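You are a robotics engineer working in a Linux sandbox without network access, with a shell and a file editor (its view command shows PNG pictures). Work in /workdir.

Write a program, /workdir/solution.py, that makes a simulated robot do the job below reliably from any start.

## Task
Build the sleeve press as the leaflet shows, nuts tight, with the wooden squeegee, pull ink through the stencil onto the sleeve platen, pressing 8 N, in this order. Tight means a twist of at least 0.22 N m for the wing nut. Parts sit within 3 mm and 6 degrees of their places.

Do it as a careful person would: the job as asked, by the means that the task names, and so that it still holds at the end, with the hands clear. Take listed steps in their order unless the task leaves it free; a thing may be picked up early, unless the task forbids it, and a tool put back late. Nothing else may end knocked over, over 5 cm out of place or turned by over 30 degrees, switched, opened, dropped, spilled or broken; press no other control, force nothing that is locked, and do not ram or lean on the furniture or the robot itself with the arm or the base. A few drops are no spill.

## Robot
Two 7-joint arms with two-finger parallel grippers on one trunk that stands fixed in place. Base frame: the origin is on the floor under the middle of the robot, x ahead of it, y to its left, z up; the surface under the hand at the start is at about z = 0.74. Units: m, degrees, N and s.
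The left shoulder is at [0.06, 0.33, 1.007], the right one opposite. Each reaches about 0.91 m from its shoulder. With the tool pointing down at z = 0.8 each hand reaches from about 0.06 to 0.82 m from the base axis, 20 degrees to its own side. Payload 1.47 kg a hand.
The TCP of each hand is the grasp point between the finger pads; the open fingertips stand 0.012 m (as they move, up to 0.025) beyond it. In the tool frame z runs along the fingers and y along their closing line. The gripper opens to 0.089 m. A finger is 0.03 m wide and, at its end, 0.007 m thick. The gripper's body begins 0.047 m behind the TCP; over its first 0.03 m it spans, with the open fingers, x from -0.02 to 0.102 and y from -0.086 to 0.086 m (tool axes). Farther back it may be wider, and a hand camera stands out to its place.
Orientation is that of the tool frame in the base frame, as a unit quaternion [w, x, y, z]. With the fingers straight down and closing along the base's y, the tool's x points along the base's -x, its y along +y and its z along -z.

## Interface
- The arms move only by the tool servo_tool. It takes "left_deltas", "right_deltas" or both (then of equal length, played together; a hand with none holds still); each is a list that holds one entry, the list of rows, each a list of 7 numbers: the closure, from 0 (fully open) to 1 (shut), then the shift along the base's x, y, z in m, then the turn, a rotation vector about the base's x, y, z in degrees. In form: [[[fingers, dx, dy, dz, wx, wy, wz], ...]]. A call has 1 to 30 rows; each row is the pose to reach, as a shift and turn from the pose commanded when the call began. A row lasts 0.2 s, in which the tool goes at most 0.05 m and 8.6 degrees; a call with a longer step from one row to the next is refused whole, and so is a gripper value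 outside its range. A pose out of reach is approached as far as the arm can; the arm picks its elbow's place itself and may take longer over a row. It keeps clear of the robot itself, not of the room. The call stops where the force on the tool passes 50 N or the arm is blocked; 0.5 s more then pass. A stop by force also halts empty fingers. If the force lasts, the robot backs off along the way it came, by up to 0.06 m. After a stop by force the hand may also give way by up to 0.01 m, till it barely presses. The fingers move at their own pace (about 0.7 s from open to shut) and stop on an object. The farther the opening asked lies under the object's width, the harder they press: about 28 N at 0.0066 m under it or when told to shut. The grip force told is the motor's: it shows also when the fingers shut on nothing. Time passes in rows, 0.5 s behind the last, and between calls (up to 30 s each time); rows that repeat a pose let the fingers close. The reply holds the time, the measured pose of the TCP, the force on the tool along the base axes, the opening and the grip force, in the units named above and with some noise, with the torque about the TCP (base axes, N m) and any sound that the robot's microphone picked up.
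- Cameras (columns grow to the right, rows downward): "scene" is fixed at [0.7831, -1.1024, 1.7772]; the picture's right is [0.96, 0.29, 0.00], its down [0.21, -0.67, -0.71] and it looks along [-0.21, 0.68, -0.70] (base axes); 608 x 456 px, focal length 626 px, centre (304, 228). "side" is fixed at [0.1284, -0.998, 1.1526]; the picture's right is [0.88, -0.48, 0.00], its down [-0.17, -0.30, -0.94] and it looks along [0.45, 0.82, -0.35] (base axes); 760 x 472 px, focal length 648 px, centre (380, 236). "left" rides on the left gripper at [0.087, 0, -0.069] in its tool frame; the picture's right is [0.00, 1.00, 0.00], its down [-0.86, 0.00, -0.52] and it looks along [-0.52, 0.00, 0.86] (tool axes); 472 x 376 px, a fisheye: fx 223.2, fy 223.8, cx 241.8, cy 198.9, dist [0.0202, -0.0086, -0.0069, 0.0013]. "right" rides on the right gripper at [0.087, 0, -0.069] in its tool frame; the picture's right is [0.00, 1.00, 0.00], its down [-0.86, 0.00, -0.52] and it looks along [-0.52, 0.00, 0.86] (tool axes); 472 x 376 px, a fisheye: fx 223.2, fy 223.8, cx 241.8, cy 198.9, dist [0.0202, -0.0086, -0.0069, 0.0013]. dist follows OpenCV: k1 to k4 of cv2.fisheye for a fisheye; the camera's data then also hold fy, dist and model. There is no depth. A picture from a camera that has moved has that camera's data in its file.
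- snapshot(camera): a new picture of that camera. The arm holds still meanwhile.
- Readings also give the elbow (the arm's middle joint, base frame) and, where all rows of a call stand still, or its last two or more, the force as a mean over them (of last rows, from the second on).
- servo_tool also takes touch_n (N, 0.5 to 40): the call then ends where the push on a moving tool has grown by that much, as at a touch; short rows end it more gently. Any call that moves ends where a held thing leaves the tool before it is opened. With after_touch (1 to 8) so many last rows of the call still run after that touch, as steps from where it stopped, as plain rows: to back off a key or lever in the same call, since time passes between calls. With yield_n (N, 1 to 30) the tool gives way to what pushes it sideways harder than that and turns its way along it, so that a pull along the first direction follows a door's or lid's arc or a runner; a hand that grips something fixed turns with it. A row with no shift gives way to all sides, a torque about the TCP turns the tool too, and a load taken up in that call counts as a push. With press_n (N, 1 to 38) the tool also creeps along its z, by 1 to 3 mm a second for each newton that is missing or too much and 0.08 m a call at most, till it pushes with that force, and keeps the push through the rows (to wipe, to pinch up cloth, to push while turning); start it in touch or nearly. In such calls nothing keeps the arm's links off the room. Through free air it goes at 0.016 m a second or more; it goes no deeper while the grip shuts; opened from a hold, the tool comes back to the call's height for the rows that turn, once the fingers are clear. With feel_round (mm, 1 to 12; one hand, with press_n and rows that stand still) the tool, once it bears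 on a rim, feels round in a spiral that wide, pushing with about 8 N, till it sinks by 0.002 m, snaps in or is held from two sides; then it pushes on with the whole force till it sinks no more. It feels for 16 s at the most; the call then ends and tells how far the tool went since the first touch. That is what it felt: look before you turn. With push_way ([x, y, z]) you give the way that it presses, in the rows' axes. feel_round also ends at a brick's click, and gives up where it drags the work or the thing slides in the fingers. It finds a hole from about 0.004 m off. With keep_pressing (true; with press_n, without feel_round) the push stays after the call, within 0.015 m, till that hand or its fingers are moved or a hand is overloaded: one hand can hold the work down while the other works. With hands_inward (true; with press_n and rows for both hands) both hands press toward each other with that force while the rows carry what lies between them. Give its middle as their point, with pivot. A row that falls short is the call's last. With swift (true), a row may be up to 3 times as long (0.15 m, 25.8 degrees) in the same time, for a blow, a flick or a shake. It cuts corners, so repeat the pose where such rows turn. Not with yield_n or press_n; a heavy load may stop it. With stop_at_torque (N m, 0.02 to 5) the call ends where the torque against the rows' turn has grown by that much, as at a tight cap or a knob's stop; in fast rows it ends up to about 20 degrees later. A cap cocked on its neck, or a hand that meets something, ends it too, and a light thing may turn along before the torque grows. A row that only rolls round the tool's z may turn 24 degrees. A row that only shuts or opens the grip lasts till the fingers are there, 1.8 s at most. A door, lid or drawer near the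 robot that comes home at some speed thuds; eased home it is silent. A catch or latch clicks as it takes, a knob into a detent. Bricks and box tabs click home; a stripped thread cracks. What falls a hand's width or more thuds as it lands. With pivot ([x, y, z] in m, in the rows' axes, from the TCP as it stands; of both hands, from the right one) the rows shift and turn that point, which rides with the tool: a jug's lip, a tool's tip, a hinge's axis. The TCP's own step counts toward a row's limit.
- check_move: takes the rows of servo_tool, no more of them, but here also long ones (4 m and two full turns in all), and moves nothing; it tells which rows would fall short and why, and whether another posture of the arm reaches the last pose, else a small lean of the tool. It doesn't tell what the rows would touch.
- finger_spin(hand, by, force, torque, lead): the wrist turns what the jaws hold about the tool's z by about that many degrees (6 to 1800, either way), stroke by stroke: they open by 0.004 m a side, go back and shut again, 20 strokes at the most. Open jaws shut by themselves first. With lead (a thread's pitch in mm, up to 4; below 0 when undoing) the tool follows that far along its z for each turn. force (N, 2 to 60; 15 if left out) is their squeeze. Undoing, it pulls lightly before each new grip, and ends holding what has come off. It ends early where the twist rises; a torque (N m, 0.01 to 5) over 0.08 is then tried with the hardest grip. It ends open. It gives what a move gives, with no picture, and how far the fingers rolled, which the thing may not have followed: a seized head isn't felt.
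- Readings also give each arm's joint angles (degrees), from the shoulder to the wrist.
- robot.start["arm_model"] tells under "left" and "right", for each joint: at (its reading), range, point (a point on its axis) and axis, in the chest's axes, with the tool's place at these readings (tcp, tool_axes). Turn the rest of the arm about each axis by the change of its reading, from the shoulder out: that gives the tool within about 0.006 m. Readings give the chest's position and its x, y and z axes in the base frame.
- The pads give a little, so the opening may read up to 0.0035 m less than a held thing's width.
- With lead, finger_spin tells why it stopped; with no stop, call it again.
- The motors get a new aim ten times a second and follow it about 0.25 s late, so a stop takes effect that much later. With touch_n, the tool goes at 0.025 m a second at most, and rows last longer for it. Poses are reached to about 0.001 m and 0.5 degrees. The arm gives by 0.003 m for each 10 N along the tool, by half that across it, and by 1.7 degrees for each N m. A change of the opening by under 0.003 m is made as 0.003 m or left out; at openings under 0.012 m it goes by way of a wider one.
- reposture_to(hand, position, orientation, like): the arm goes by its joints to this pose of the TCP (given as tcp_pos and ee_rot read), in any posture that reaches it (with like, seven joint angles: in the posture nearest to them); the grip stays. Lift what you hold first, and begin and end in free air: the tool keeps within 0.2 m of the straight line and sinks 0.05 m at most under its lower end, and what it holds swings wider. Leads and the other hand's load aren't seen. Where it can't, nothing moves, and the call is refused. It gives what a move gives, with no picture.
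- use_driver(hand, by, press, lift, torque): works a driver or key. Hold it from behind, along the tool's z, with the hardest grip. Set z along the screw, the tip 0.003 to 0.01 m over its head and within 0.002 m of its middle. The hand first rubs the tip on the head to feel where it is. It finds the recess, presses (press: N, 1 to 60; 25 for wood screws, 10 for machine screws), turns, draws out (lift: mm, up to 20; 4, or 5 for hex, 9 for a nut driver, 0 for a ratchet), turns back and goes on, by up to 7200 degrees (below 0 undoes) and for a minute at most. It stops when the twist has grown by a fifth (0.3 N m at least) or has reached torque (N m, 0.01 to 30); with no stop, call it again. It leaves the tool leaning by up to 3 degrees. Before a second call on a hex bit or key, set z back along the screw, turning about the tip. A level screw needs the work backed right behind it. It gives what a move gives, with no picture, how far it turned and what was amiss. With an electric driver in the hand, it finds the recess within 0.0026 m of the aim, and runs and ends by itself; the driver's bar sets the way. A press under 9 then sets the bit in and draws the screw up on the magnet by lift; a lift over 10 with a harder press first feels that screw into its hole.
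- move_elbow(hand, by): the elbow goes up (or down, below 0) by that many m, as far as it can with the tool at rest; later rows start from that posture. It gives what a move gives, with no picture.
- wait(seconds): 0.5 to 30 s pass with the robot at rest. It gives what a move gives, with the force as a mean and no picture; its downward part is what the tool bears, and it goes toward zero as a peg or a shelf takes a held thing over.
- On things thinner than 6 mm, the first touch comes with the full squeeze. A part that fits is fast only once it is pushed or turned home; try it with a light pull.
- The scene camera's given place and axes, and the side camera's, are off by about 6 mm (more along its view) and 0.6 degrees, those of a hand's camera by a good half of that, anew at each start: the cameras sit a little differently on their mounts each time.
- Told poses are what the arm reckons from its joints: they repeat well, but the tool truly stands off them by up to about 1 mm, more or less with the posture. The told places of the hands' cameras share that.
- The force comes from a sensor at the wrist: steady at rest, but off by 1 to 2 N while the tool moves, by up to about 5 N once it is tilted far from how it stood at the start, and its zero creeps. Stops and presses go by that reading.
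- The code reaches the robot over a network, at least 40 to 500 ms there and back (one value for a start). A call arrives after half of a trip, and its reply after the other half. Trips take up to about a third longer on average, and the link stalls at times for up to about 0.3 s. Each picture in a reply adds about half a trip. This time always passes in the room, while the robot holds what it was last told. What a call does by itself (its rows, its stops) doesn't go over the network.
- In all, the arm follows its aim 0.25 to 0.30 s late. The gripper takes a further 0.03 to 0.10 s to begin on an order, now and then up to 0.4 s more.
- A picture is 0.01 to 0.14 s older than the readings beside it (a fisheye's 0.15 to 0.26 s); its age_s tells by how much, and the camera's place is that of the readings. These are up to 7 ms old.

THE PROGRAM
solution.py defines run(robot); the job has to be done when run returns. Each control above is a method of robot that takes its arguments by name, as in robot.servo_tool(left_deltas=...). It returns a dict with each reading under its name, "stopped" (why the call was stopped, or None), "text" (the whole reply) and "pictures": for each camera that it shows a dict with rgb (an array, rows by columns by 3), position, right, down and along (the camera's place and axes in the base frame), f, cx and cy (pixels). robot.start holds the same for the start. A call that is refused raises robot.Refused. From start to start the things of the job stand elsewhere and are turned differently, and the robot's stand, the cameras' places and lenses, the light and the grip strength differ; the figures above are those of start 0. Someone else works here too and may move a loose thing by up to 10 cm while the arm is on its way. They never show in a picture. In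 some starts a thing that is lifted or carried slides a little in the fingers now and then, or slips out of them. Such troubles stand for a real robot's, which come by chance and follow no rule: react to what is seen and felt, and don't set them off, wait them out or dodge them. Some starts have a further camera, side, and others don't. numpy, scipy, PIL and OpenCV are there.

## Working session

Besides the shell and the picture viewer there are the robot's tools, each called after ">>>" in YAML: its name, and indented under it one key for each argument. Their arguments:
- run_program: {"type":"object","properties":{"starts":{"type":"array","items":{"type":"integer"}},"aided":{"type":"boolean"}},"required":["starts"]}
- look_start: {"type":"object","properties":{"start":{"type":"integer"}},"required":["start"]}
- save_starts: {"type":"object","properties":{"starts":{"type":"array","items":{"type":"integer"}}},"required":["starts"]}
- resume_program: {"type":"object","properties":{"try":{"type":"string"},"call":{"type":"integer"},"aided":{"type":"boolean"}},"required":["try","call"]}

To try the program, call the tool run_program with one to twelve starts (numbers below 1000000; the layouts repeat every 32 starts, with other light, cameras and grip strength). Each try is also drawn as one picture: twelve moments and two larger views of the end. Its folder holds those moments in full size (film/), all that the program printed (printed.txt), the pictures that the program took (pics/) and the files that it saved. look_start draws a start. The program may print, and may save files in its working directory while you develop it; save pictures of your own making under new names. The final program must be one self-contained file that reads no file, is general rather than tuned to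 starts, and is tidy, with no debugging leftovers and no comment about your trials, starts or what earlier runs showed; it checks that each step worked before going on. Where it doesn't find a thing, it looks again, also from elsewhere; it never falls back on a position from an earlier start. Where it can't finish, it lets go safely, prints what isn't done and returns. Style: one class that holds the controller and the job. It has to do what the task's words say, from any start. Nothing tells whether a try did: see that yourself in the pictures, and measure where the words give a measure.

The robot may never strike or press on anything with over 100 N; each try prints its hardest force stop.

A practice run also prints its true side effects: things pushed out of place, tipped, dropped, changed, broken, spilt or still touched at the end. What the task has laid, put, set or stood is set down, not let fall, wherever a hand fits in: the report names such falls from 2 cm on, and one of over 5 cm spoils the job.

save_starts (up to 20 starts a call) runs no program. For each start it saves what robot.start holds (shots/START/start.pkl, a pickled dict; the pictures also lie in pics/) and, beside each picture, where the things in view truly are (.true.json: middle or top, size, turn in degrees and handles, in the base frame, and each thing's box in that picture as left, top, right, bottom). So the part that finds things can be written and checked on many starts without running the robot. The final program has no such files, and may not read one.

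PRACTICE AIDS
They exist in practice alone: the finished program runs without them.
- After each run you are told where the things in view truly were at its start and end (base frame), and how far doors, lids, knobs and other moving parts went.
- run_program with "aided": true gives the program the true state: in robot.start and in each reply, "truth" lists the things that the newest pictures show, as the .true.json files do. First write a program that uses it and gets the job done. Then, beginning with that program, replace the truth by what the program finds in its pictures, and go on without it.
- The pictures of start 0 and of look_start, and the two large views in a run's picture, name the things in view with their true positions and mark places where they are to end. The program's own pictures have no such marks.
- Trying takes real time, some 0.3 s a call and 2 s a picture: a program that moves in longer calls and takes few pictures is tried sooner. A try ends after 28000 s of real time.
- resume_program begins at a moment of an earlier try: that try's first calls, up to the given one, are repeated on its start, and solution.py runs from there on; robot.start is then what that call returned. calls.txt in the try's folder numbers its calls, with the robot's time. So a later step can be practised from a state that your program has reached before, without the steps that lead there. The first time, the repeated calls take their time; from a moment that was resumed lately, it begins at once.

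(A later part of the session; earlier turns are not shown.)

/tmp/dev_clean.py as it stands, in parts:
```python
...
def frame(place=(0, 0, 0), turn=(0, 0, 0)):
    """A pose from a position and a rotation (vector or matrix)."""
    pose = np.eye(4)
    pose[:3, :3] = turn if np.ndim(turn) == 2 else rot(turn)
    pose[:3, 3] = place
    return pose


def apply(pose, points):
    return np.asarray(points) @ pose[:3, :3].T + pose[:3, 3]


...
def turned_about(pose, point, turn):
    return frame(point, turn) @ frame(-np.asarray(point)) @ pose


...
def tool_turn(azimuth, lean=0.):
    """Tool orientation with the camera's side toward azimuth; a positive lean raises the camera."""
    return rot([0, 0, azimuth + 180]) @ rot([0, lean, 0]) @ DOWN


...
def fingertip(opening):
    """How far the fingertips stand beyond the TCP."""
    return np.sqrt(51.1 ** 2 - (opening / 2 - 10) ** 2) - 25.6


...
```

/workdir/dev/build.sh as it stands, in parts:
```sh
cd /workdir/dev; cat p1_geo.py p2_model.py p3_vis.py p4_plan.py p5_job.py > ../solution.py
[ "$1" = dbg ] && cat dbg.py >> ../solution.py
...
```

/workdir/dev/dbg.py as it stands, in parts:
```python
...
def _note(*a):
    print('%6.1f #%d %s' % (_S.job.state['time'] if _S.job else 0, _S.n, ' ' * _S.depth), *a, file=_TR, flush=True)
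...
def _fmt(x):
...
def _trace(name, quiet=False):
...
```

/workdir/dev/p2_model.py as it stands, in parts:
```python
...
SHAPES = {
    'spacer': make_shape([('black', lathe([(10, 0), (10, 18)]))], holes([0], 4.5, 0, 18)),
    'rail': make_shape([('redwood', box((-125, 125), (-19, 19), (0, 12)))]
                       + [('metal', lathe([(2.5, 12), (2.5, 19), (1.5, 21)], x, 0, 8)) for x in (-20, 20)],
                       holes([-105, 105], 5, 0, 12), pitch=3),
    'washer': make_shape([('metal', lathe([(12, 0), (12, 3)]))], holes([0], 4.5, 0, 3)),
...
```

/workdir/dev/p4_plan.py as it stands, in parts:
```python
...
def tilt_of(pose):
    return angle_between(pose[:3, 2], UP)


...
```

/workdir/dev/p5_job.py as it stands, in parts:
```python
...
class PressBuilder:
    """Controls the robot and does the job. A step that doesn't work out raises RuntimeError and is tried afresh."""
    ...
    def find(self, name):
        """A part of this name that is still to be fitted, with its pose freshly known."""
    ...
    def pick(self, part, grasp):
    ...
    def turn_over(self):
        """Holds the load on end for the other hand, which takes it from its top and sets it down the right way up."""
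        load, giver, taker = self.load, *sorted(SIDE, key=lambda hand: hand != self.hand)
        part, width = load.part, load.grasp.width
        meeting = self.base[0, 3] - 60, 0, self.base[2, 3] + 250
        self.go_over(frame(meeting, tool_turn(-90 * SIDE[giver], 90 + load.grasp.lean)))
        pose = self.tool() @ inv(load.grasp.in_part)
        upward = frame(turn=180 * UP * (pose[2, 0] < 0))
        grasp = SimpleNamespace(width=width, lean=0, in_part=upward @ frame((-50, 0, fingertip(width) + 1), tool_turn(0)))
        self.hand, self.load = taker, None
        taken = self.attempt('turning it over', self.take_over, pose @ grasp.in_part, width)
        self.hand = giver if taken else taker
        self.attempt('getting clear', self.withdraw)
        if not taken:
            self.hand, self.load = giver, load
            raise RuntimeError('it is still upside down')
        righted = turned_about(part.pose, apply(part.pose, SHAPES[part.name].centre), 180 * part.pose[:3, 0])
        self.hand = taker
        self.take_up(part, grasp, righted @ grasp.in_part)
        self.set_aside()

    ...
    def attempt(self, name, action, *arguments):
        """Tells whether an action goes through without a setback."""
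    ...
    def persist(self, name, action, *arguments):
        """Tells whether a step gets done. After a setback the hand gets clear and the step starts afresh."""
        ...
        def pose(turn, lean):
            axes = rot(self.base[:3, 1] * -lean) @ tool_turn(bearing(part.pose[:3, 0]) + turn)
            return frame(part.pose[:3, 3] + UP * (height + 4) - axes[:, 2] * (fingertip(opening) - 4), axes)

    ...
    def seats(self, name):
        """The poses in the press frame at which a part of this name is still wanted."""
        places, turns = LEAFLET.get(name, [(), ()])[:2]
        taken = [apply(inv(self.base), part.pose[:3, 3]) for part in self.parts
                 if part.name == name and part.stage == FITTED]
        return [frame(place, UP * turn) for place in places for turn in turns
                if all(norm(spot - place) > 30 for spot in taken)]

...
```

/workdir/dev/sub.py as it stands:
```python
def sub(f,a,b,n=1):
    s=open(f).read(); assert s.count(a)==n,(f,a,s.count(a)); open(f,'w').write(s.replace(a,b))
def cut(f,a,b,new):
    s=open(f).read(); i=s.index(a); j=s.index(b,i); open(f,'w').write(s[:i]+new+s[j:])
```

```bash
cd /workdir; cat dev/p2_model.py
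```

```text
# ---------------------------------------------------------------- models

def make_shape(pieces, rims=(), pitch=1.5):
    """A rigid thing made of coloured convex solids, with points along its edges for matching against pictures.

    A rim is the mouth of a hole: (x, y, z, radius, 1 if it faces up or -1 if it faces down).
    """
    colours, solids = zip(*pieces)
    faces, edges = [], []
    for solid in solids:
        hull = ConvexHull(solid)
        faces.append(np.unique(hull.equations.round(5), axis=0))
        for i, (corners, neighbours) in enumerate(zip(hull.simplices, hull.neighbors)):
            for k, j in enumerate(neighbours):
                first, second = hull.equations[i, :3], hull.equations[j, :3]
                if j > i and first @ second < 0.9999:
                    a, b = solid[np.delete(corners, k)]
                    count = max(1, round(norm(b - a) / pitch))
                    edges += [[a + (b - a) * (n + 0.5) / count, unit(b - a), first, second] for n in range(count)]
    creases = len(edges)
    for x, y, z, radius, facing in rims:
        for a in np.linspace(0, 2 * np.pi, 20, endpoint=False):
            edges.append([[x + radius * np.cos(a), y + radius * np.sin(a), z], [-np.sin(a), np.cos(a), 0],
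                          facing * UP, facing * UP])
    edge, tangent, first, second = np.array(edges).transpose(1, 0, 2)
    sharp = np.sum(first * second, axis=1) < 0.8
    sharp[creases:] = True
    points = np.vstack(solids)
    centre = (points.min(0) + points.max(0)) / 2
    return SimpleNamespace(colours=colours, solids=solids, points=points, centre=centre, faces=faces, edge=edge,
                           radius=norm(points - centre, axis=1).max(), tangent=tangent, first=first, second=second,
                           sharp=sharp)


def hides(shape, points, eye):
    """Which of the points the shape hides from the eye; all in its own frame."""
    hidden = np.zeros(len(points), bool)
    for faces in shape.faces:
        height = points @ faces[:, :3].T + faces[:, 3]
        rate = (eye - points) @ faces[:, :3].T
        crossing = -height / np.where(abs(rate) < 1e-9, 1e-9, rate)
        hidden |= np.where(rate < 0, crossing, 0).max(1).clip(0) < np.where(rate >= 0, crossing, 1).min(1)
    return hidden


def visible_edges(shape, eye):
    """The shape's edge points that are seen from the eye, and which of them lie on an outline."""
    first = np.sum(shape.first * (eye - shape.edge), axis=1)
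    second = np.sum(shape.second * (eye - shape.edge), axis=1)
    outline = first * second < 0
    index = np.flatnonzero(outline | (shape.sharp & (first > 0) & (second > 0)))
    index = index[~hides(shape, shape.edge[index] + 0.25 * unit(shape.first[index] + shape.second[index]), eye)]
    return index, outline[index]


def holes(xs, radius, bottom=None, top=None):
    return [(x, 0, z, radius, facing) for x in xs for z, facing in ((bottom, -1), (top, 1)) if z is not None]


TABLE_LEVEL, BOARD_LEVEL, TABLE_EDGE = -30, -18, -204
STAND_DEPTH, STAND_WIDTH, STAND_HEIGHT = 194, 420, 265
POSTS = [(60, -365), (60, -421)]
STUDS = [(105, -105), (105, 105)]
PEGS = [(-110, -55), (-110, 55)]
WING = [(8, 3.5), (16, 6.5), (19, 13.5), (18, 20), (12.5, 20), (7.5, 9.5)]
HANDLE = [(-28, 25), (28, 25), (28, 71), (24, 75), (-24, 75), (-28, 71)]
CHEEK = [(9, 0), (29, 0), (29, 19), (19, 23), (9, 19)]
MESH = box((-100, 100), (-75, 75), (-1, -0.5))

BASE = make_shape([('walnut', box((-130, 130), (-140, 140), (-18, 0)))]
                  + [('metal', lathe([(4, 0), (4, 42), (3, 44)], x, y, 16)) for x, y in STUDS]
                  + [('metal', lathe([(4, 0), (4, 19), (2, 26)], x, 0, 16)) for x in (-45, 35)]
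                  + [('metal', lathe([(3.75, 0), (3.75, 6), (1.5, 12)], x, y, 16)) for x, y in PEGS], pitch=4)
BOARD = make_shape([('board', box((-165, 165), (-450, 450), (TABLE_LEVEL, BOARD_LEVEL)))]
                   + [('pine', box((40 + s * 6, 40 + s * 20), (175, 245), (BOARD_LEVEL, 1))) for s in (1, -1)]
                   + [('pine', box((x - 9, x + 9), (275, 435), (BOARD_LEVEL, -10))) for x in (-55, 125)]
                   + [('pine', lathe([(r, BOARD_LEVEL), (r, top)], x, y, 12))
                      for x, y in POSTS for r, top in ((7, -9), (3.5, 1))], pitch=20)
SHAPES = {
    'spacer': make_shape([('black', lathe([(10, 0), (10, 18)]))], holes([0], 4.5, 0, 18)),
    'rail': make_shape([('redwood', box((-125, 125), (-19, 19), (0, 12)))]
                       + [('metal', lathe([(2.5, 12), (2.5, 19), (1.5, 21)], x, 0, 8)) for x in (-20, 20)],
                       holes([-105, 105], 5, 0, 12), pitch=3),
    'washer': make_shape([('metal', lathe([(12, 0), (12, 3)]))], holes([0], 4.5, 0, 3)),
    'nut': make_shape([('metal', lathe([(8, 0), (8, 10)], sides=24))] + [('metal', slab(WING, 3, s)) for s in (1, -1)],
                      holes([0], 4, 0, 10), pitch=1.2),
    'fork': make_shape([('yellow', box((-29, 29), (-8, 8), (0, 4)))]
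                       + [('yellow', slab(CHEEK, 16, s)) for s in (1, -1)], holes([-20, 20], 3.5, 0)),
    'riser': make_shape([('pine', box((-58, 58), (-18, 18), (0, 17)))], holes([-40, 40], 5, 0, 17), pitch=2.5),
    'platen': make_shape([('black', box((-75, 75), (-28, 28), (9, 12))), ('pine', box((-75, 75), (-28, 28), (0, 9)))],
                         holes([-40, 40], 5, 0), pitch=3),
    'pad': make_shape([('blue', lathe([(15, 0), (15, 30)])),
                       ('metal', lathe([(3, 30), (3, 38), (1.2, 43)], sides=12))], holes([0], 4, 0)),
    'screen': make_shape([('metal', box((-100, 100), (s * 57, s * 75), (0, 18))) for s in (1, -1)]
                         + [('metal', box((s * 82, s * 100), (-75, 75), (0, 18))) for s in (1, -1)]
                         + [('metal', box((100, 118), (-7, 7), (9, 17)))], pitch=4),
    'squeegee': make_shape([('redwood', slab(HANDLE, 22)),
                            ('yellow', box((-30, 30), (-4, 4), (0, 25)))], pitch=2),
}
SHAPES['screen'].faces.append(ConvexHull(MESH).equations)  # The mesh hides what lies under it.

# The ways in which each part can rest: (tilt about its x, roll about its z, the turn after which it looks the same).
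RESTS = {
    'spacer': [(0, 0, 0), (90, 0, 180)],
    'rail': [(0, 0, 180)],
    'washer': [(0, 0, 0)],
    'nut': [(0, 0, 180), (90, 0, 360), (92, 18, 360), (92, -18, 360), (119, 0, 360), (180, 0, 180)],
    'fork': [(0, 0, 180), (90, 0, 360), (90, 90, 360), (180, 0, 180)],
    'riser': [(0, 0, 180), (90, 0, 180)],
    'platen': [(0, 0, 180), (180, 0, 180)],
    'pad': [(0, 0, 0), (90, 0, 360)],
    'screen': [(0, 0, 360)],
    'squeegee': [(0, 0, 180), (90, 0, 360), (90, 90, 360), (180, 0, 180)],
}

# Each material's log brightness and two log tints relative to the board's, then their spreads.
COLOURS = {
    'board': ((-0.03, 0, 0), (0.16, 0.018, 0.011)),
    'table': ((-0.17, -0.27, -0.11), (0.3, 0.028, 0.022)),
    'walnut': ((-0.55, 0.02, 0.09), (0.17, 0.045, 0.016)),
    'redwood': ((-0.46, 0.16, 0.125), (0.19, 0.06, 0.025)),
    'pine': ((-0.2, 0.19, 0), (0.22, 0.04, 0.02)),
    'black': ((-0.95, -0.24, 0.03), (0.22, 0.06, 0.02)),
    'metal': ((0, -0.2, 0.02), (0.28, 0.06, 0.017)),
    'blue': ((-0.35, -0.84, -0.11), (0.3, 0.13, 0.06)),
    'yellow': ((-0.25, 0.7, -0.36), (0.32, 0.2, 0.13)),
}
LOOKALIKES = [{'metal', 'black'}, {'black', 'blue'}, {'redwood', 'pine'}, {'pine', 'yellow'}]
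TINTS = np.array([[1 / 3, 1 / 3, 1 / 3], [0.55, 0.28, -0.83], [0.83, -1.38, 0.55]], np.float32)


OPEN, WRIST_HEIGHT, WRIST_OFFSET = 88.8, 247, 76
CAMERA = np.array([87., 0, -69])


def gripper_boxes(narrowest, widest):
    """Boxes in the tool frame round the fingers as they move between two openings, then round the rest of the hand."""
    tip, half = fingertip(narrowest), widest / 2
    fingers, rest = [], []
    for s in (1, -1):
        fingers += [((-15.5, 15.5), (s * narrowest / 2, s * (half + 7)), (tip - 40, tip)),
                    ((-7.5, 7.5), (s * (half + 7), s * (half + 15)), (tip - 40, tip - 12))]
        rest += [((-15, 15), (s * half, s * (half + 24)), (tip - 60, tip - 36)),
                 ((-13, 13), (s * half, s * (half + 44)), (-95, tip - 58))]
    rest += [((-26, 26), (-53, 53), (-95, -47)), ((-39, 39), (-53, 53), (-200, -95)),
             ((-58, -34), (-19, 19), (-122, -86)), ((70, 114), (-20, 20), (-108, -62))]
    return fingers, rest


@lru_cache(maxsize=64)
def gripper_points(narrowest, widest):
    """Points on the fingers, then on the rest of the hand and wherever the wrist may be, in the tool frame."""
    fingers, rest = gripper_boxes(narrowest, widest)
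    wrist = [rot([0, 0, a]) @ ([WRIST_OFFSET, 0, -WRIST_HEIGHT] + rot([0, b, 0]) @ [45, 0, 0])
             for a in range(-125, 126, 10) for b in range(0, 360, 30)]
    return np.vstack([lattice(b, 4) for b in fingers]), np.vstack([lattice(b, 12) for b in rest] + [wrist])


# ---------------------------------------------------------------- the lie of the ground

MAP_CORNER, MAP_CELL, MAP_SIZE = np.array([-300., -640]), 2, (640, 380)


def ground_level(points):
    """The height of the table, board or base under points of the press frame."""
    x, y = abs(points[..., 0]), abs(points[..., 1])
    return np.where((x < 130) & (y < 140), 0, np.where((x < 165) & (y < 450), BOARD_LEVEL, TABLE_LEVEL))


def stand_level(stand, points, margin):
    """The height of the leaflet's stand, whose face leans back, within a margin of points of the press frame."""
    x, y, _ = np.moveaxis(apply(inv(stand), points), -1, 0)
    rise = np.clip(2 * (x + STAND_DEPTH / 2 + margin), 0, STAND_HEIGHT + margin)
    return TABLE_LEVEL + rise * (abs(y) < STAND_WIDTH / 2 + margin)


def disc(radius):
    return cv2.getStructuringElement(cv2.MORPH_ELLIPSE, (2 * round(radius / MAP_CELL) + 1,) * 2)


def height_maps(base, stand, things):
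    """How high things stand over the press frame: exactly, with a narrow margin round them and with a wide one."""
    heights = np.full(MAP_SIZE, TABLE_LEVEL, np.float32)
    solids = [apply(inv(base) @ pose, solid) for shape, pose in [(BOARD, base), (BASE, base), *things]
              for solid in shape.solids + (MESH,) * (shape is SHAPES['screen'])]
    for solid in sorted(solids, key=lambda solid: solid[:, 2].max()):
        paint(heights, (solid[:, :2] - MAP_CORNER) / MAP_CELL, round(solid[:, 2].max(), 1))
    y, x = np.indices(MAP_SIZE) * MAP_CELL + MAP_CORNER[::-1, None, None]
    with_stand = np.maximum(heights, np.float32(stand_level(stand, np.dstack([x, y, 0 * x]), 4)))
    return SimpleNamespace(base=base, back=inv(base), stand=stand, things=things, tops=heights, exact=with_stand,
                           narrow=cv2.dilate(with_stand, disc(2)), wide=cv2.dilate(with_stand, disc(8)))


def height_under(heights, points):
    cells = ((points[..., :2] - MAP_CORNER) / MAP_CELL).round().astype(int).clip(0, np.array(MAP_SIZE[::-1]) - 1)
    return heights[cells[..., 1], cells[..., 0]]
```

```bash
cd /workdir/dev; python - <<'E'
from sub import sub
sub('p5_job.py', """        grasp = SimpleNamespace(width=width, lean=0, in_part=upward @ frame((-50, 0, fingertip(width) + 1), tool_turn(0)))
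""", """        grasp = SimpleNamespace(width=width, lean=0,
                                in_part=upward @ frame((-50, 0, fingertip(width) + 1), tool_turn(0)))
""")
E
cat > variant_flip.txt <<'E'
ATTEMPTS = 6; _CAP = 1100
_attempt0 = PressBuilder.attempt
_out = []
def _attempt(self, name, action, *a):
    try: action(*a); return True
    except (RuntimeError, self.robot.Refused) as e:
        s = str(e); _note('SETBACK', name, s[:150]); _out.append('.'); return False
PressBuilder.attempt = _attempt
for _n in 'turn_over take_over withdraw set_aside'.split(): _trace(_n)
def _flip(self):
    part = self.find('platen')
    if tilt_of(part.pose) > 90: return
    part.pose = turned_about(part.pose, apply(part.pose, SHAPES['platen'].centre), 180 * part.pose[:3, 0])
    plan = self.plan(part, [self.base @ g for g in self.seats('platen')])
    self.pick(part, plan.grasp); self.turn_over(); _note('FLIPPED', _fmt(part))
    part.sure = False
    if _START % 2: part.pose = None
def _work(self):
    steps = [('b', self.get_bearings), ('riser', self.fit, 'riser'), ('flip', lambda: _flip(self)), ('platen', self.fit, 'platen')]
    line = []
    for s in steps:
        _out.clear(); ok = self.persist(*s)
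        if _out or not ok: line.append(s[0] + ':' + ''.join(_out) + ('' if ok else ' FAILED'))
        if not ok: break
    self.attempt('park', self.park); print(' '.join(line))
PressBuilder.work = _work
E
cp variant_flip.txt variant.py; cat p4_plan.py | sed -n 1,335p
```

```text
# ---------------------------------------------------------------- planning

SAFE_LEVEL, LOW_LEVEL, FULL_STRETCH, NUDGE = 72, 25, 644, 26
ROUND = range(0, 180, 15)

# How to hold an upright part: (turns of the closing line about the part's z, width, middle of the grip, how far the
# fingertips go below that middle).
UPRIGHT_HOLDS = {
    'spacer': [(ROUND, 20, (0, 0, 9), 6)],
    'rail': [([0], 38, (x, 0, 7), 5) for x in range(-80, 81, 20)],
    'washer': [(ROUND, 24, (0, 0, 2.2), 5.7)],
    'nut': [([0], 3, (0, 0, 16), 4.5), ([90], 38, (0, 0, 15), 6)],
    'fork': [([0], 16, (0, 0, 11), 8), ([90], 58, (0, 0, 11), 8)],
    'riser': [([0], 36, (x, 0, 9), 7) for x in range(-30, 31, 15)],
    'platen': [([0], 56, (x, 0, 7), 5) for x in range(-45, 46, 15)],
    'pad': [(ROUND, 30, (0, 0, 19), 11)],
    'screen': [([0], 18, (0, y, 10), 7) for y in (-66, 66)],
    'squeegee': [([0], 22, (0, 0, 50), 18)],
}
# How to hold a lying part: (the part's axis along which the fingers close, or None for across a round part, width,
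# the middle of the grip on the part's z, how far the fingertips go below that middle, how far above it they may end).
LYING_HOLDS = {
    'spacer': [(None, 20, 9, 8, -1.2), (2, 18, 9, 8, 5)],
    'nut': [(0, 38, 13.5, 14, -0.6), (2, 10, 5, 0, 4.5)],
    'fork': [(0, 58, 11, 6, 3), (1, 16, 11, 8, 0), (2, 23, 11.5, 6, 3)],
    'platen': [(1, 56, 5, 5, -1.2)],
    'pad': [(None, 30, 17, 11, -1.2), (2, 43, 21.5, 10, -4)],
    'squeegee': [(0, 60, 55, 9, 3), (1, 22, 50, 15, 0)],
}


def tilt_of(pose):
    return angle_between(pose[:3, 2], UP)


def overturned(part):
    """Whether a part lies upside down that is too flat for one hand to right it."""
    return part.name == 'platen' and tilt_of(part.pose) > 90


def coincide(shape, pose, other):
    """Whether a part that is seen at one pose may well be at the other."""
    offsets = apply(pose, shape.points) - apply(other, shape.points)
    return norm(offsets.mean(0)[:2]) < 3.5 and abs(offsets[:, 2]).max() < 6


def sunk(heights, pose, points):
    """How far the points, at a pose in the press frame, would have to rise to clear a height map."""
    points = apply(pose, points)
    return np.max(height_under(heights, points) - points[:, 2])


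def hand_sunk(ground, tool, width):
    """How far a hand that grips a width would have to rise: for its fingers, for its body, and to have ample room."""
    fingers, rest = gripper_points(width, opening_for(width))
    tool = ground.back @ tool
    return sunk(ground.narrow, tool, fingers), sunk(ground.wide, tool, rest) + 3, sunk(ground.wide, tool, fingers)


def skyline(ground, least):
    """How high a load is carried over each place: well clear of all that stands near, but no higher."""
    heights = np.clip(cv2.dilate(ground.tops, np.ones((71, 71))) + 20, least, SAFE_LEVEL)
    paint(heights, (BASE.solids[0][:, :2] - MAP_CORNER) / MAP_CELL, SAFE_LEVEL)
    return heights


def opening_for(width):
    return max(width + 9, 14)


def holds(name, pose, base):
    """The ways to hold a part. Each has a frame in the middle of the grip, with y along the closing line."""
    if tilt_of(pose) < 35:
        for turns, width, middle, depth in UPRIGHT_HOLDS[name]:
            for turn in turns:
                by_wing_tips = name == 'nut' and turn > 0
                yield SimpleNamespace(frame=pose @ frame(middle, turn * UP), width=width, depth=depth, slack=-1.2,
                                      contacts=[apply(pose, middle)], cost=(middle[0] / 27) ** 2 + 12 * by_wing_tips)
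        return
    for axis, width, middle, depth, slack in LYING_HOLDS.get(name, []):
        line = unit(np.cross(UP, pose[:3, 2])) if axis is None else pose[:3, axis]
        point = apply(pose, UP * middle)
        by_wing_tips = name == 'nut' and axis == 0
        y = unit(line * [1, 1, not by_wing_tips])
        x = unit(np.cross(y, UP))
        if abs(line[2]) < 0.55:
            yield SimpleNamespace(frame=frame(point, np.transpose([x, y, np.cross(x, y)])), width=width, depth=depth,
                                  slack=slack, contacts=point + np.outer([1, -1], line) * width / 2,
                                  cost=4 * abs(y[2]) + 14 * (by_wing_tips and at_edge(name, inv(base) @ pose)))


def jutting(name, pose, tool, width):
    """How far the fingers would have to rise to clear what juts out of a part beyond the width that they grip."""
    x, y, z = apply(inv(tool) @ pose, SHAPES[name].edge).T
    return np.max(fingertip(width) - z[(abs(x) < 17) & (abs(y) > width / 2 + 2)], initial=-np.inf)


def lead_in(shape, pose, tool):
    """The tool pose just over a part from which the fingers slide down its sides, which may lean."""
    height = apply(pose, shape.points)[:, 2].max() - tool[2, 3] + fingertip(20) + 3
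    return shifted(tool, (UP - tool[:3, 1] * tool[2, 1]) * height)


def grasps(name, pose, ground):
    """Tool poses that hold a part well and touch nothing else."""
    upright = tilt_of(pose) < 35
    leans = (0, 7, 14, 21, 28, -7, -14, -21) if upright else (0, -7, -14, -20, -26, 10, 20)
    shifts = (0, -8, 8) if upright else range(-12, 13, 2)
    for hold, azimuth, lean, shift in product(holds(name, pose, ground.base), (0, 180), leans, shifts):
        turn = tool_turn(azimuth, lean)
        past = (hold.depth - 15.5 * abs(turn[2, 0]) + shift * turn[2, 0]) / -turn[2, 2]
        past = max(past, 4.5 if name == 'washer' else 3)
        tool = hold.frame @ frame(turn @ [shift, 0, past - fingertip(hold.width)], turn)
        fingers, body, ample = hand_sunk(ground, tool, hold.width)
        rise = max(0, fingers + 0.6, body, 0 if upright else jutting(name, pose, tool, hold.width) + 0.8)
        tool = shifted(tool, UP * rise)
        x, _, z = apply(inv(tool), hold.contacts).T
        aside, below = 15.5 - abs(x).max(), fingertip(hold.width) - z.max()
        if aside > 2.5 and below > -hold.slack:
            cost = hold.cost + 0.8 * max(0, 4 - min(aside, below)) + 1.5 * (ample > max(rise, fingers + 0.5))
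            yield SimpleNamespace(tool=tool, width=hold.width, lean=lean, in_part=inv(pose) @ tool,
                                  grounded=fingers - rise > -1.2,
                                  cost=cost + (0.08 * abs(lean) + 0.1 * abs(shift) + 0.3 * rise) * upright)


def pushes(points, way, ground):
    """Tool poses from which the shut fingers push a part along a way, each with a cost."""
    centre, fingers = points.mean(0), gripper_points(0, 0)[0]
    along, across = (points - centre) @ way, (points - centre) @ np.cross(UP, way)
    for turn in (0, 180):
        start = frame(centre + way * (along[abs(across) < 16].min() - 19), tool_turn(bearing(way) + turn))
        rise = max(sunk(ground.narrow, ground.back @ shifted(start, way * k), fingers) for k in (0, NUDGE / 2, NUDGE))
        caught = points[abs(across) < 6, 2].max() - start[2, 3] - rise + fingertip(0)
        if caught > 3.5:
            yield shifted(start, UP * (rise + 1)), 1 / caught


def drags(points, way):
    """Tool poses from which the shut fingers drag a part along a way by its top, each with a cost."""
    top = points[points[:, 2] > points[:, 2].max() - 1.5].mean(0)
    for (turn, ahead, lean), flip in product(((0, 0, 0), (0, 10, 0), (90, 0, 0), (90, 4, 0), (90, -4, 25)), (0, 180)):
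        axes = rot(np.cross(UP, way) * lean) @ tool_turn(bearing(way) + turn + flip)
        tip = top + way * ahead + UP * 7 * np.sin(np.radians(lean))
        yield frame(tip - axes[:, 2] * fingertip(0), axes), 0.3 + ahead / 40 + lean / 100


def nudges(name, pose, ground):
    """Strokes of the shut fingers that get a part out of a tight place, or tip it over if it can't be held."""
    points, to_tip = apply(pose, SHAPES[name].edge), tilt_of(pose) > 35 and name not in LYING_HOLDS
    for azimuth in range(0, 360, 15):
        way = rot(UP * azimuth) @ ground.base[:3, 0]
        after = apply(ground.back, points + (NUDGE - 4) * way)
        if after[:, 0].min() < TABLE_EDGE or sunk(ground.exact, np.eye(4), after) > 1.5:
            continue
        freed = -abs(way @ pose[:3, 0]) if to_tip else any(grasps(name, shifted(pose, (NUDGE - 4) * way), ground))
        crowd = np.mean(height_under(ground.wide, after) > after[:, 2].min() + 3)
        for on_top, starts in ((True, drags(points, way)), (False, [] if to_tip else pushes(points, way, ground))):
            for start, cost in starts:
                if max(max(hand_sunk(ground, shifted(start, way * k), 0)[:2]) for k in (0, NUDGE / 2, NUDGE)) < -0.9:
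                    yield SimpleNamespace(start=start, way=way * NUDGE, on_top=on_top, cost=cost + crowd - freed)


def sweeps(shoulder, platen, ground):
    """Strokes of the shut fingers that cover the platen's face, toward the end with more room beyond it."""
    def crowd(pose):
        beyond = apply(ground.back @ pose, box((85, 100, 115), (-25, 0, 25), [0]))
        return np.maximum(height_under(ground.wide, beyond), BOARD_LEVEL).mean() + 50 * (beyond[:, 0].min() < -165)

    pose = min((platen, platen @ frame(turn=180 * UP)), key=crowd)
    for y in (-13, 13):
        starts = [pose @ frame((-75, y, 14.5 + fingertip(0)), tool_turn(turn)) for turn in (90, 270)]
        start, way = min(starts, key=lambda tool: strain(shoulder, tool, ground.base)), 145 * pose[:3, 0]
        if max(hand_sunk(ground, shifted(start, way * k / 5), 0)[1] for k in range(6)) < 0:
            yield start, way


def wrist_distance(shoulder, tool):
    x, y, z = (shoulder - tool[:3, 3]) @ tool[:3, :3]
    return np.hypot(np.hypot(x, y) - WRIST_OFFSET, z + WRIST_HEIGHT)


def unstretched(shoulder, tool):
    """The tool pose, drawn in if it would stretch the arm so far that the elbow may lock."""
    excess = max(0, wrist_distance(shoulder, tool) - FULL_STRETCH)
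    return shifted(tool, unit((shoulder - tool[:3, 3]) * [1, 1, 0]) * excess)


def winding(shoulder, tool):
    """Roughly how far the wrist is rolled from the middle of its range."""
    return wrap(twist_of(tool[:3, :3]) - bearing(tool[:3, 3] - shoulder))


def parked(shoulder):
    """The tool pose at which an arm keeps out of the other's way."""
    side = np.sign(shoulder[1])
    return frame(shoulder + [270, side * 140, 75], tool_turn(side * 45))


def strain(shoulder, tool, base):
    """A cost for how near a tool pose, and the way down to it, come to the arm's limits and to the other arm."""
    above = shifted(tool, UP * max(0, base[2, 3] + SAFE_LEVEL + 28 - tool[2, 3]))
    low, high = wrist_distance(shoulder, tool), wrist_distance(shoulder, above)
    other_arm = np.linspace(shoulder, parked(shoulder)[:3, 3], 4) * [1, -1, 1]
    room = norm((other_arm[:, None] - apply(tool, [0 * UP, -WRIST_HEIGHT * UP]))[..., :2], axis=2).min()
    if max(low, high) > FULL_STRETCH - 2 or low < 95 or room < 270:
        return np.inf
    return (max(0, high - 620) / 8 + max(0, 160 - low) / 15 + max(0, abs(winding(shoulder, tool)) - 100) / 30
            + max(0, 340 - room) / 35)


def within_reach(shoulder, place, farthest=680):
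    """The nearest place at the same height that the hand reaches pointing straight down."""
    out = (place - shoulder) * [1, 1, 0]
    return place + unit(out) * (np.clip(norm(out), 235, farthest) - norm(out))


def route(shoulder, start, roll, end):
    """Poses from start to end that keep away from the shoulder and turn the way that the wrist's range allows."""
    places = start[:3, 3], end[:3, 3]
    first = roll + wrap(winding(shoulder, start) - roll)
    turn = winding(shoulder, end) - first
    whole = abs(turn + wrap(bearing(places[1] - shoulder) - bearing(places[0] - shoulder)))
    count = int(max(norm(places[1] - places[0]) / 42, (whole + angle_between(start[:3, 2], end[:3, 2])) / 7.8)) + 1
    nearest = min(260, *(norm((place - shoulder)[:2]) for place in places))
    poses = []
    for share in np.arange(1, count + 1) / count:
        place = places[0] + share * (places[1] - places[0])
        out = (place - shoulder) * [1, 1, 0]
        axis = start[:3, 2] + share * (end[:3, 2] - start[:3, 2])
        poses.append(frame(place + unit(out) * max(0, nearest - norm(out)),
                           swing(-UP, axis) @ tool_turn(bearing(out) + first + share * turn)))
    return poses


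def spaced(poses, shift, turn):
    """The poses after the first, with more filled in so that no step is longer than the given shift and turn."""
    filled = []
    for a, b in zip(poses, poses[1:]):
        move, spin = b[:3, 3] - a[:3, 3], rotvec(b[:3, :3] @ a[:3, :3].T)
        count = int(max(norm(move) / shift, norm(spin) / turn)) + 1
        filled += [frame(a[:3, 3] + move * k / count, rot(spin * k / count) @ a[:3, :3]) for k in range(1, count + 1)]
    return filled


def fittings(shoulder, name, options, goals, ground):
    """Plans that take a part straight to one of the goal poses."""
    for grasp in options:
        places = [(strain(shoulder, goal @ grasp.in_part, ground.base), k) for k, goal in enumerate(goals)]
        for cost, k in sorted(places)[:2]:
            place = goals[k] @ grasp.in_part
            if cost < np.inf and max(hand_sunk(ground, place, grasp.width)[:2]) < (6.5 if name == 'washer' else 0):
                yield SimpleNamespace(grasp=grasp, goal=goals[k], place=place, cost=grasp.cost + cost)


def free_spots(name, ground):
    """Places on the base or the board with level, free ground round them."""
    radius = SHAPES[name].radius
    around = disc(radius + 17 if radius < 50 else 22)
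    level = cv2.dilate(ground.exact, around) - cv2.erode(ground.exact, around) < 0.5
    spots = box(range(-140, 141, 20), range(-420, 421, 20), [0])
    spots[:, 2] = ground_level(spots)
    return apply(ground.base, spots[height_under(level, spots)
                                    & (abs(height_under(ground.exact, spots) - spots[:, 2]) < 0.5)])


def inland(base, place):
    """Whether a part that topples at a place stays on the table."""
    return apply(inv(base), place)[0] > TABLE_EDGE + 135


def off_edge(name, pose, ground):
    """A small shift that takes a part in from the board's edge, if there is room for it."""
    place = (ground.back @ pose)[:3, 3]
    shift = ground.base[:3, :2] @ (np.clip(place[:2], (-130, -420), (130, 420)) - place[:2])
    shift = unit(shift) * min(norm(shift), 25)
    return shift * (sunk(ground.wide, ground.back @ shifted(pose, shift), SHAPES[name].edge) < 4)


def set_down_turns(name, grasp):
    """The leans with which a held part can be set down, each with a cost that favours leaving it upright."""
    for lean in (grasp.lean, 46, 52, 58, 64, 69):
        turn = tool_turn(0, lean)
        pose = frame(turn=turn) @ inv(grasp.in_part)
        tilt = min(tilt_of(pose), 180 - tilt_of(pose)) if name == 'spacer' else tilt_of(pose)
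        lowest_finger = turn[2, 2] * fingertip(grasp.width) - 15.5 * abs(turn[2, 0])
        drop = np.min(apply(pose, SHAPES[name].points)[:, 2]) - lowest_finger
        if tilt < (3 if name == 'squeegee' else 27):
            cost = 0.002 * tilt ** 2
        else:
            cost = 9 + 0.03 * tilt + 6 * (tilt > 145) + min(2, *(0.01 * (tilt - rest[0]) ** 2 for rest in RESTS[name]))
        if drop < 14 or lean == grasp.lean:
            yield lean, cost + 0.03 * abs(lean) + 0.15 * max(0, drop)


def set_downs(shoulder, name, grasp, lean, spots, ground):
    """Tool poses that put a held part down on one of the spots."""
    shape = SHAPES[name]
    held = apply(inv(grasp.in_part), shape.edge)
    middle = apply(inv(grasp.in_part), shape.centre)
    for spot in spots:
        inward = np.array([90, 65, 115, -90, -65, -115] if lean > 40 else [0, 45, -45, 90, -90])
        azimuths = bearing(spot - shoulder) - np.sign(shoulder[1]) * inward
        if shape.radius > 50:
            azimuths = bearing(ground.base[:3, 0]) + np.array([90, -90, 0])
        for azimuth in azimuths:
            turn = tool_turn(azimuth, lean)
            lowest = min(np.min(held @ turn[2]), np.min(gripper_points(grasp.width, grasp.width)[0] @ turn[2]))
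            tool = frame(spot - [*(turn @ middle)[:2], lowest], turn)
            if strain(shoulder, tool, ground.base) < 2.5:
                _, body, ample = hand_sunk(ground, tool, grasp.width)
                if max(body, ample, sunk(ground.wide, ground.back @ tool, held)) < 1.5:
                    yield tool
                    break


def liftings(options):
    """Plans that only lift a part, held squarely by its middle if it can be; the best first."""
    plans = [SimpleNamespace(grasp=grasp, goal=None, place=grasp.tool,
                             cost=grasp.cost + (abs(grasp.lean) + abs(grasp.in_part[0, 3])) / 4) for grasp in options]
    return sorted(plans, key=lambda plan: plan.cost)


def stagings(shoulder, name, options, spots, ground):
    """Plans that set a part down on one of the spots, upright if they can; the best first."""
    ways = sorted(((grasp.cost + cost, k, lean) for k, grasp in enumerate(options)
                   for lean, cost in set_down_turns(name, grasp)))
    tried = {}
    for cost, k, lean in ways:
        kind = lean, options[k].lean, options[k].width
        tried[kind] = tried.get(kind, 0) + 1
        if tried[kind] <= 2:
            for place in islice(set_downs(shoulder, name, options[k], lean, spots, ground), 0, 7, 6):
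                yield SimpleNamespace(grasp=options[k], goal=None, place=place, cost=cost)
```

```bash
cd /workdir/dev; cat lg.py; echo ----; cat t51.py; ls -t t*.py | head -8; ls ../runs | sed 's/_start.*//' | sort | uniq -c | tail -15; sed -n 330,439p p3_vis.py
```

```text
from mk import *
import json
def rundir(x): return '/workdir/runs/'+x if os.path.isdir('/workdir/runs/'+x) else sorted(glob.glob(f'/workdir/runs/{x}*'))[-1]
def load(x):
    r=rundir(x); L=[]
    with open(r+'/log.pkl','rb') as f:
        while True:
            try: L.append(pickle.load(f))
            except Exception: break
    st={}
    for l in L:
        if 'r' in l and l['m']!='check_move': st={**st,**l['r']}; l['r']=st
    return r,L
def picture(r,k):
    f=[f for f in sorted(glob.glob(r+'/pics/*.png'),key=lambda f:int(os.path.basename(f).split('_')[0])) if not os.path.basename(f).startswith('000')][k-1]
    p=json.load(open(f[:-3]+'json')); p['rgb']=cv2.imread(f)[...,::-1].copy(); return p
def after(L,n): return [l for l in L if l['m']=='after' and l['n']<=n][-1]
def viewat(r,L,n):
    l=[l for l in L if l['n']==n and l['m']=='snapshot'][0]; h=l['k']['camera']; a=[x for x in L if x['m']=='after' and x['k']=='get_bearings']
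    return mkview(dict(pic=picture(r,l['pic']),tag=n,r=l['r'],cam=h),a[0]['mount'][h] if a else np.eye(4))
def snaps(L,a,b): return [l['n'] for l in L if l['m']=='snapshot' and a<=l['n']<=b]
def show(L,a,b):
    for l in L:
        if a<=l['n']<=b and l['m']=='servo_tool':
            h=[k for k in l['k'] if k.endswith('deltas')][0][:-7]; r=l['r']; T=toolpose(r,h); B=after(L,max(l['n'],60))['base']; rows=np.array(l['k'][h+'_deltas'][0])
            print(l['n'],'%.1f'%r['time'],h[0],len(rows),'d',(rows[-1,1:4]*1e3).round(1),'at',apply(inv(B),T[:3,3]).round(1),'tw%.0f'%twist_of(T[:3,:3]),'F',r[h+'_contact_force'],'M',r[h+'_moment'],'w%.1f'%(r[h+'_width']*1e3),'q7 %.0f'%r[h+'_joint angles'][6],(r['stopped'] or '')[:45],[s for s in('thud','snap','click','crack') if s in r['text']])
def joints(L,a,b):
    for l in L:
        if a<=l['n']<=b and l['m']=='servo_tool':
            h=[k for k in l['k'] if k.endswith('deltas')][0][:-7]; r=l['r']; T=toolpose(r,h); rows=np.array(l['k'][h+'_deltas'][0])
            print(l['n'],h[0],len(rows),'d',(rows[-1,1:4]*1e3).round().astype(int),'%.0f'%rows[-1,6],'at',T[:3,3].round().astype(int),'tw%.0f l%.0f'%(twist_of(T[:3,:3]),180-tilt_of(T)),'q',np.round(r[h+'_joint angles']).astype(int).tolist(),'e',np.round(np.array(r[h+'_elbow'])*1e3).astype(int).tolist(),(r['stopped'] or '')[30:70],'OUT' if 'out of reach' in r['text'] else '')
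----
# close-look regression on logged inspections: t51.py runs out [half]
import lg, glob, sys, re, time, inspect as I
from lg import *
NEW='ground' in I.signature(locate).parameters; out={}
D=sorted(sum((glob.glob(f'/workdir/runs/{x}_*') for x in sys.argv[1].split(',')),[]))
for d in D[int(sys.argv[3])::2]:
    r,L=load(d.split('/')[-1]); tr=''.join(x for x in open(d+'/trace.txt') if ' refine ' not in x and ' park' not in x)
    for m in re.finditer(r'#(\d+) +inspect (\w+)<(\S+) (\S+) (\S+)\|[^\n]*\n[^\n]*#(\d+) +locate',tr):
        n0,name,n1=int(m[1]),m[2],int(m[6]); a=after(L,n0); B=a['base']; V=[viewat(r,L,n) for n in snaps(L,n0+1,n1)]
        if len(V)!=3: continue
        c=apply(B,[float(m[k]) for k in(3,4,5)]); P=[p for p in a['parts'] if p['pose'] is not None]
        me=min((p for p in P if p['name']==name),key=lambda p:norm(p['pose'][:3,3]-c),default=None)
        others=[(SHAPES[p['name']],p['pose']) for p in P if p is not me]; t0=time.process_time()
        F=locate(name,V,height_maps(B,frame((290,0,-30)),others),c,130) if NEW else locate(name,V,B,others,c,130)
        F=sorted(F,key=lambda f:norm(f.centre-c)/500-f.merit); T=[t for v in V for t in v.truth if t['name'].endswith(name)]
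        if not F or not T: out[d[-3:],n1,name]=None; continue
        f=F[0]; t=min(T,key=lambda t:norm(f.centre-np.array(t['centre'])*1e3))
        out[d[-3:],n1,name]=(round(f.agreement,2),round(f.support,2),round(norm(f.centre-np.array(t['centre'])*1e3),1),round(tilt_of(f.pose)),t.get('tilt'),round(time.process_time()-t0,1))
pickle.dump(out,open(f'/tmp/{sys.argv[2]}{sys.argv[3]}.pkl','wb'))
t82.py
t81.py
t80.py
t79.py
t78.py
t77b.py
t77.py
t76.py
     12 033
      4 034
     12 035
     12 036
     12 037
      1 038
     12 039
     12 040
     10 041
     10 042
      8 043
      5 044
     12 045
      1 046
      1 047
                    score = score + sharpness(view, centre) * cv2.matchTemplate(patch[colour], mask, cv2.TM_CCORR)
            _, top, _, place = cv2.minMaxLoc(np.float32(score))
            scored.append((top, shifted(pose, [*(np.array(place) - slack) * pitch, 0])))
        peaks = [entry for k, entry in enumerate(scored)
                 if entry[0] >= max(scored[k - 1][0], scored[(k + 1) % len(scored)][0])]
        found += sorted(peaks, key=lambda entry: -entry[0])[:2]
    return found


def levels_at(place, name, ground):
    """The heights in the press frame of the surfaces that a part at this place may rest on."""
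    if name == 'washer' and min(norm(place[:2] - post) for post in POSTS) < 15:
        return [-9]
    levels, counts = np.unique(height_under(ground.tops, plane_grid(place, 3, 5)), return_counts=True)
    return [*{*levels[counts > 5], float(ground_level(place))}] + [-10] * (name == 'screen')


def at_edge(name, pose):
    """Whether a part at a pose in the press frame lies at an edge of the board or the base."""
    return bool(np.ptp(ground_level(apply(pose, SHAPES[name].points)[:, None] + box((-4, 4), (-4, 4), [0]))))


def freedoms(name, pose, ground):
    """How far a fit may move a resting part, each with a doubt: it can tilt only where something may prop it up."""
    give = {'nut': 2, 'washer': 0.5}.get(name, 0.05)
    uneven = np.ptp(height_under(ground.narrow, apply(ground.back @ pose, SHAPES[name].edge))) > 1
    doubts = [0.05] if at_edge(name, ground.back @ pose) else [0.15] if uneven else []
    return [((5, 5, 0.5, give, give, 10), 0)] + [((5, 5, 4, 10, 10, 10), doubt) for doubt in doubts]


def settled(name, pose, ground):
    """A fitted pose, moved up or down onto what lies under it if that is close."""
    points = apply(ground.back @ pose, SHAPES[name].edge)
    levels = [*levels_at(points.mean(0), name, ground), ground_level(points)]
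    gap = min((np.min(points[:, 2] - level) for level in levels), key=abs)
    return shifted(pose, -UP * gap * (abs(gap) < 3.5))


def hot_spots(name, views, maps, ground, near, reach):
    """Places in the press frame where patches of a part's colour and size show, the clearest first."""
    shape, pitch = SHAPES[name], 3
    blur = {'rail': 4, 'riser': 5, 'platen': 7, 'screen': 25}.get(name, 2)
    grid = plane_grid(UP * shape.centre[2], 190, pitch)[:, 115:-95]
    grid[..., 2] += height_under(cv2.morphologyEx(ground.tops, cv2.MORPH_OPEN, disc(14)), grid)
    x, y, points = grid[..., 0], grid[..., 1], apply(ground.base, grid)
    colours = shape.colours[:2 if name in ('squeegee', 'platen') else 1]
    values = [np.max([sample(seen[colour], project(view, points)) for colour in colours], axis=0)
              for view, seen in zip(views, maps)]
    weights = [sharpness(view, points) for view in views]
    heat = (sum(w * v.clip(0) for w, v in zip(weights, values))
            / (sum(w * abs(v) for w, v in zip(weights, values)) + 0.02))
    before_stand = apply(inv(ground.stand), grid)[..., 0] < -STAND_DEPTH / 2 - 2
    heat *= (x > TABLE_EDGE - 5) & (before_stand | (abs(y) > 340) | (name == 'rail'))
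    heat = cv2.GaussianBlur(np.float32(heat), (0, 0), blur)
    heat -= cv2.GaussianBlur(heat, (0, 0), 3 * blur) * (name != 'screen')
    if near is not None:
        heat *= norm(points[..., :2] - near[:2], axis=-1) < reach
    least = max(0.03, 0.25 * heat.max())
    while heat.max() > least:
        column, row = cv2.minMaxLoc(heat)[3]
        cv2.circle(heat, (column, row), int((5 + 1.4 * shape.radius) / pitch), 0, -1)
        yield grid[row, column]


def locate(name, views, ground, near=None, reach=0, expected=()):
    """Looks for a part, everywhere or within `reach` of a place, and at poses where it may be expected.

    Returns what might be it, the likeliest first.
    """
    def clearest(point):
        worth = [sharpness(view, point) * sample(view.usable, project(view, point[None]))[0] for view in views]
        rank = [k for k in np.argsort(worth)[::-1][:4] if worth[k] > 0]
        return [views[k] for k in rank], [maps[k] for k in rank]

    def fitted(start, spread, doubt, chosen, seen):
        pose, support = refine(shape, start, chosen, spread, (3, 2, 2, 1.5), [(BASE, base), *ground.things])
        agreement, pose = overlap(shape, pose, chosen, seen), settled(name, pose, ground)
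        return SimpleNamespace(pose=pose, centre=apply(pose, shape.centre), agreement=agreement, support=support,
                               merit=agreement + support - doubt)

    shape, base = SHAPES[name], ground.base
    maps = [{colour: evidence(view, ground, colour) for colour in dict.fromkeys(shape.colours)} for view in views]
    found = [fitted(pose, (2, 2, 3, 3, 3, 10), 0, views, maps) for pose in expected]
    for place in islice(hot_spots(name, views, maps, ground, near, reach), 2 if shape.radius > 35 else 6):
        chosen, seen = clearest(apply(base, place))
        outlines = [colour_view(*pair) for pair in zip(chosen, seen)]
        options = [guess for level in levels_at(place, name, ground) if chosen
                   for guess in guesses(name, chosen, seen, apply(base, [*place[:2], level]), 8 + 0.8 * shape.radius)]
        options.sort(key=lambda guess: -guess[0])
        for guess in [pose for score, pose in options[:9] if score >= options[0][0] - 0.4 * abs(options[0][0])]:
            for spread, doubt in freedoms(name, guess, ground):
                start, _ = refine(shape, guess, outlines, spread, (12, 10, 7, 5) if shape.radius > 35 else (6, 4))
                found.append(fitted(start, spread, doubt, chosen, seen))
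    distinct = []
    for fit in sorted(found, key=lambda fit: -fit.merit):
        if all(norm(fit.centre - other.centre) > 0.9 * shape.radius for other in distinct):
            distinct.append(fit)
    return distinct


def stencil_patch(view, screen):
    """The colours in and round the stencil's opening, one row for each square millimetre."""
    grid = plane_grid(np.zeros(3), 23, 1)[7:-7]
    return cv2.GaussianBlur(sample(view.image, project(view, apply(screen, grid))), (0, 0), 1.5).reshape(-1, 3) + 8


def inked_share(before, after):
    """How much of the opening, through which the black platen showed before, has turned red."""
    opening = before[:, 0] <= np.percentile(before[:, 0], 20)
    return np.mean((after[:, 0] / after[:, 1] > 1.25 * before[:, 0] / before[:, 1])[opening])
```

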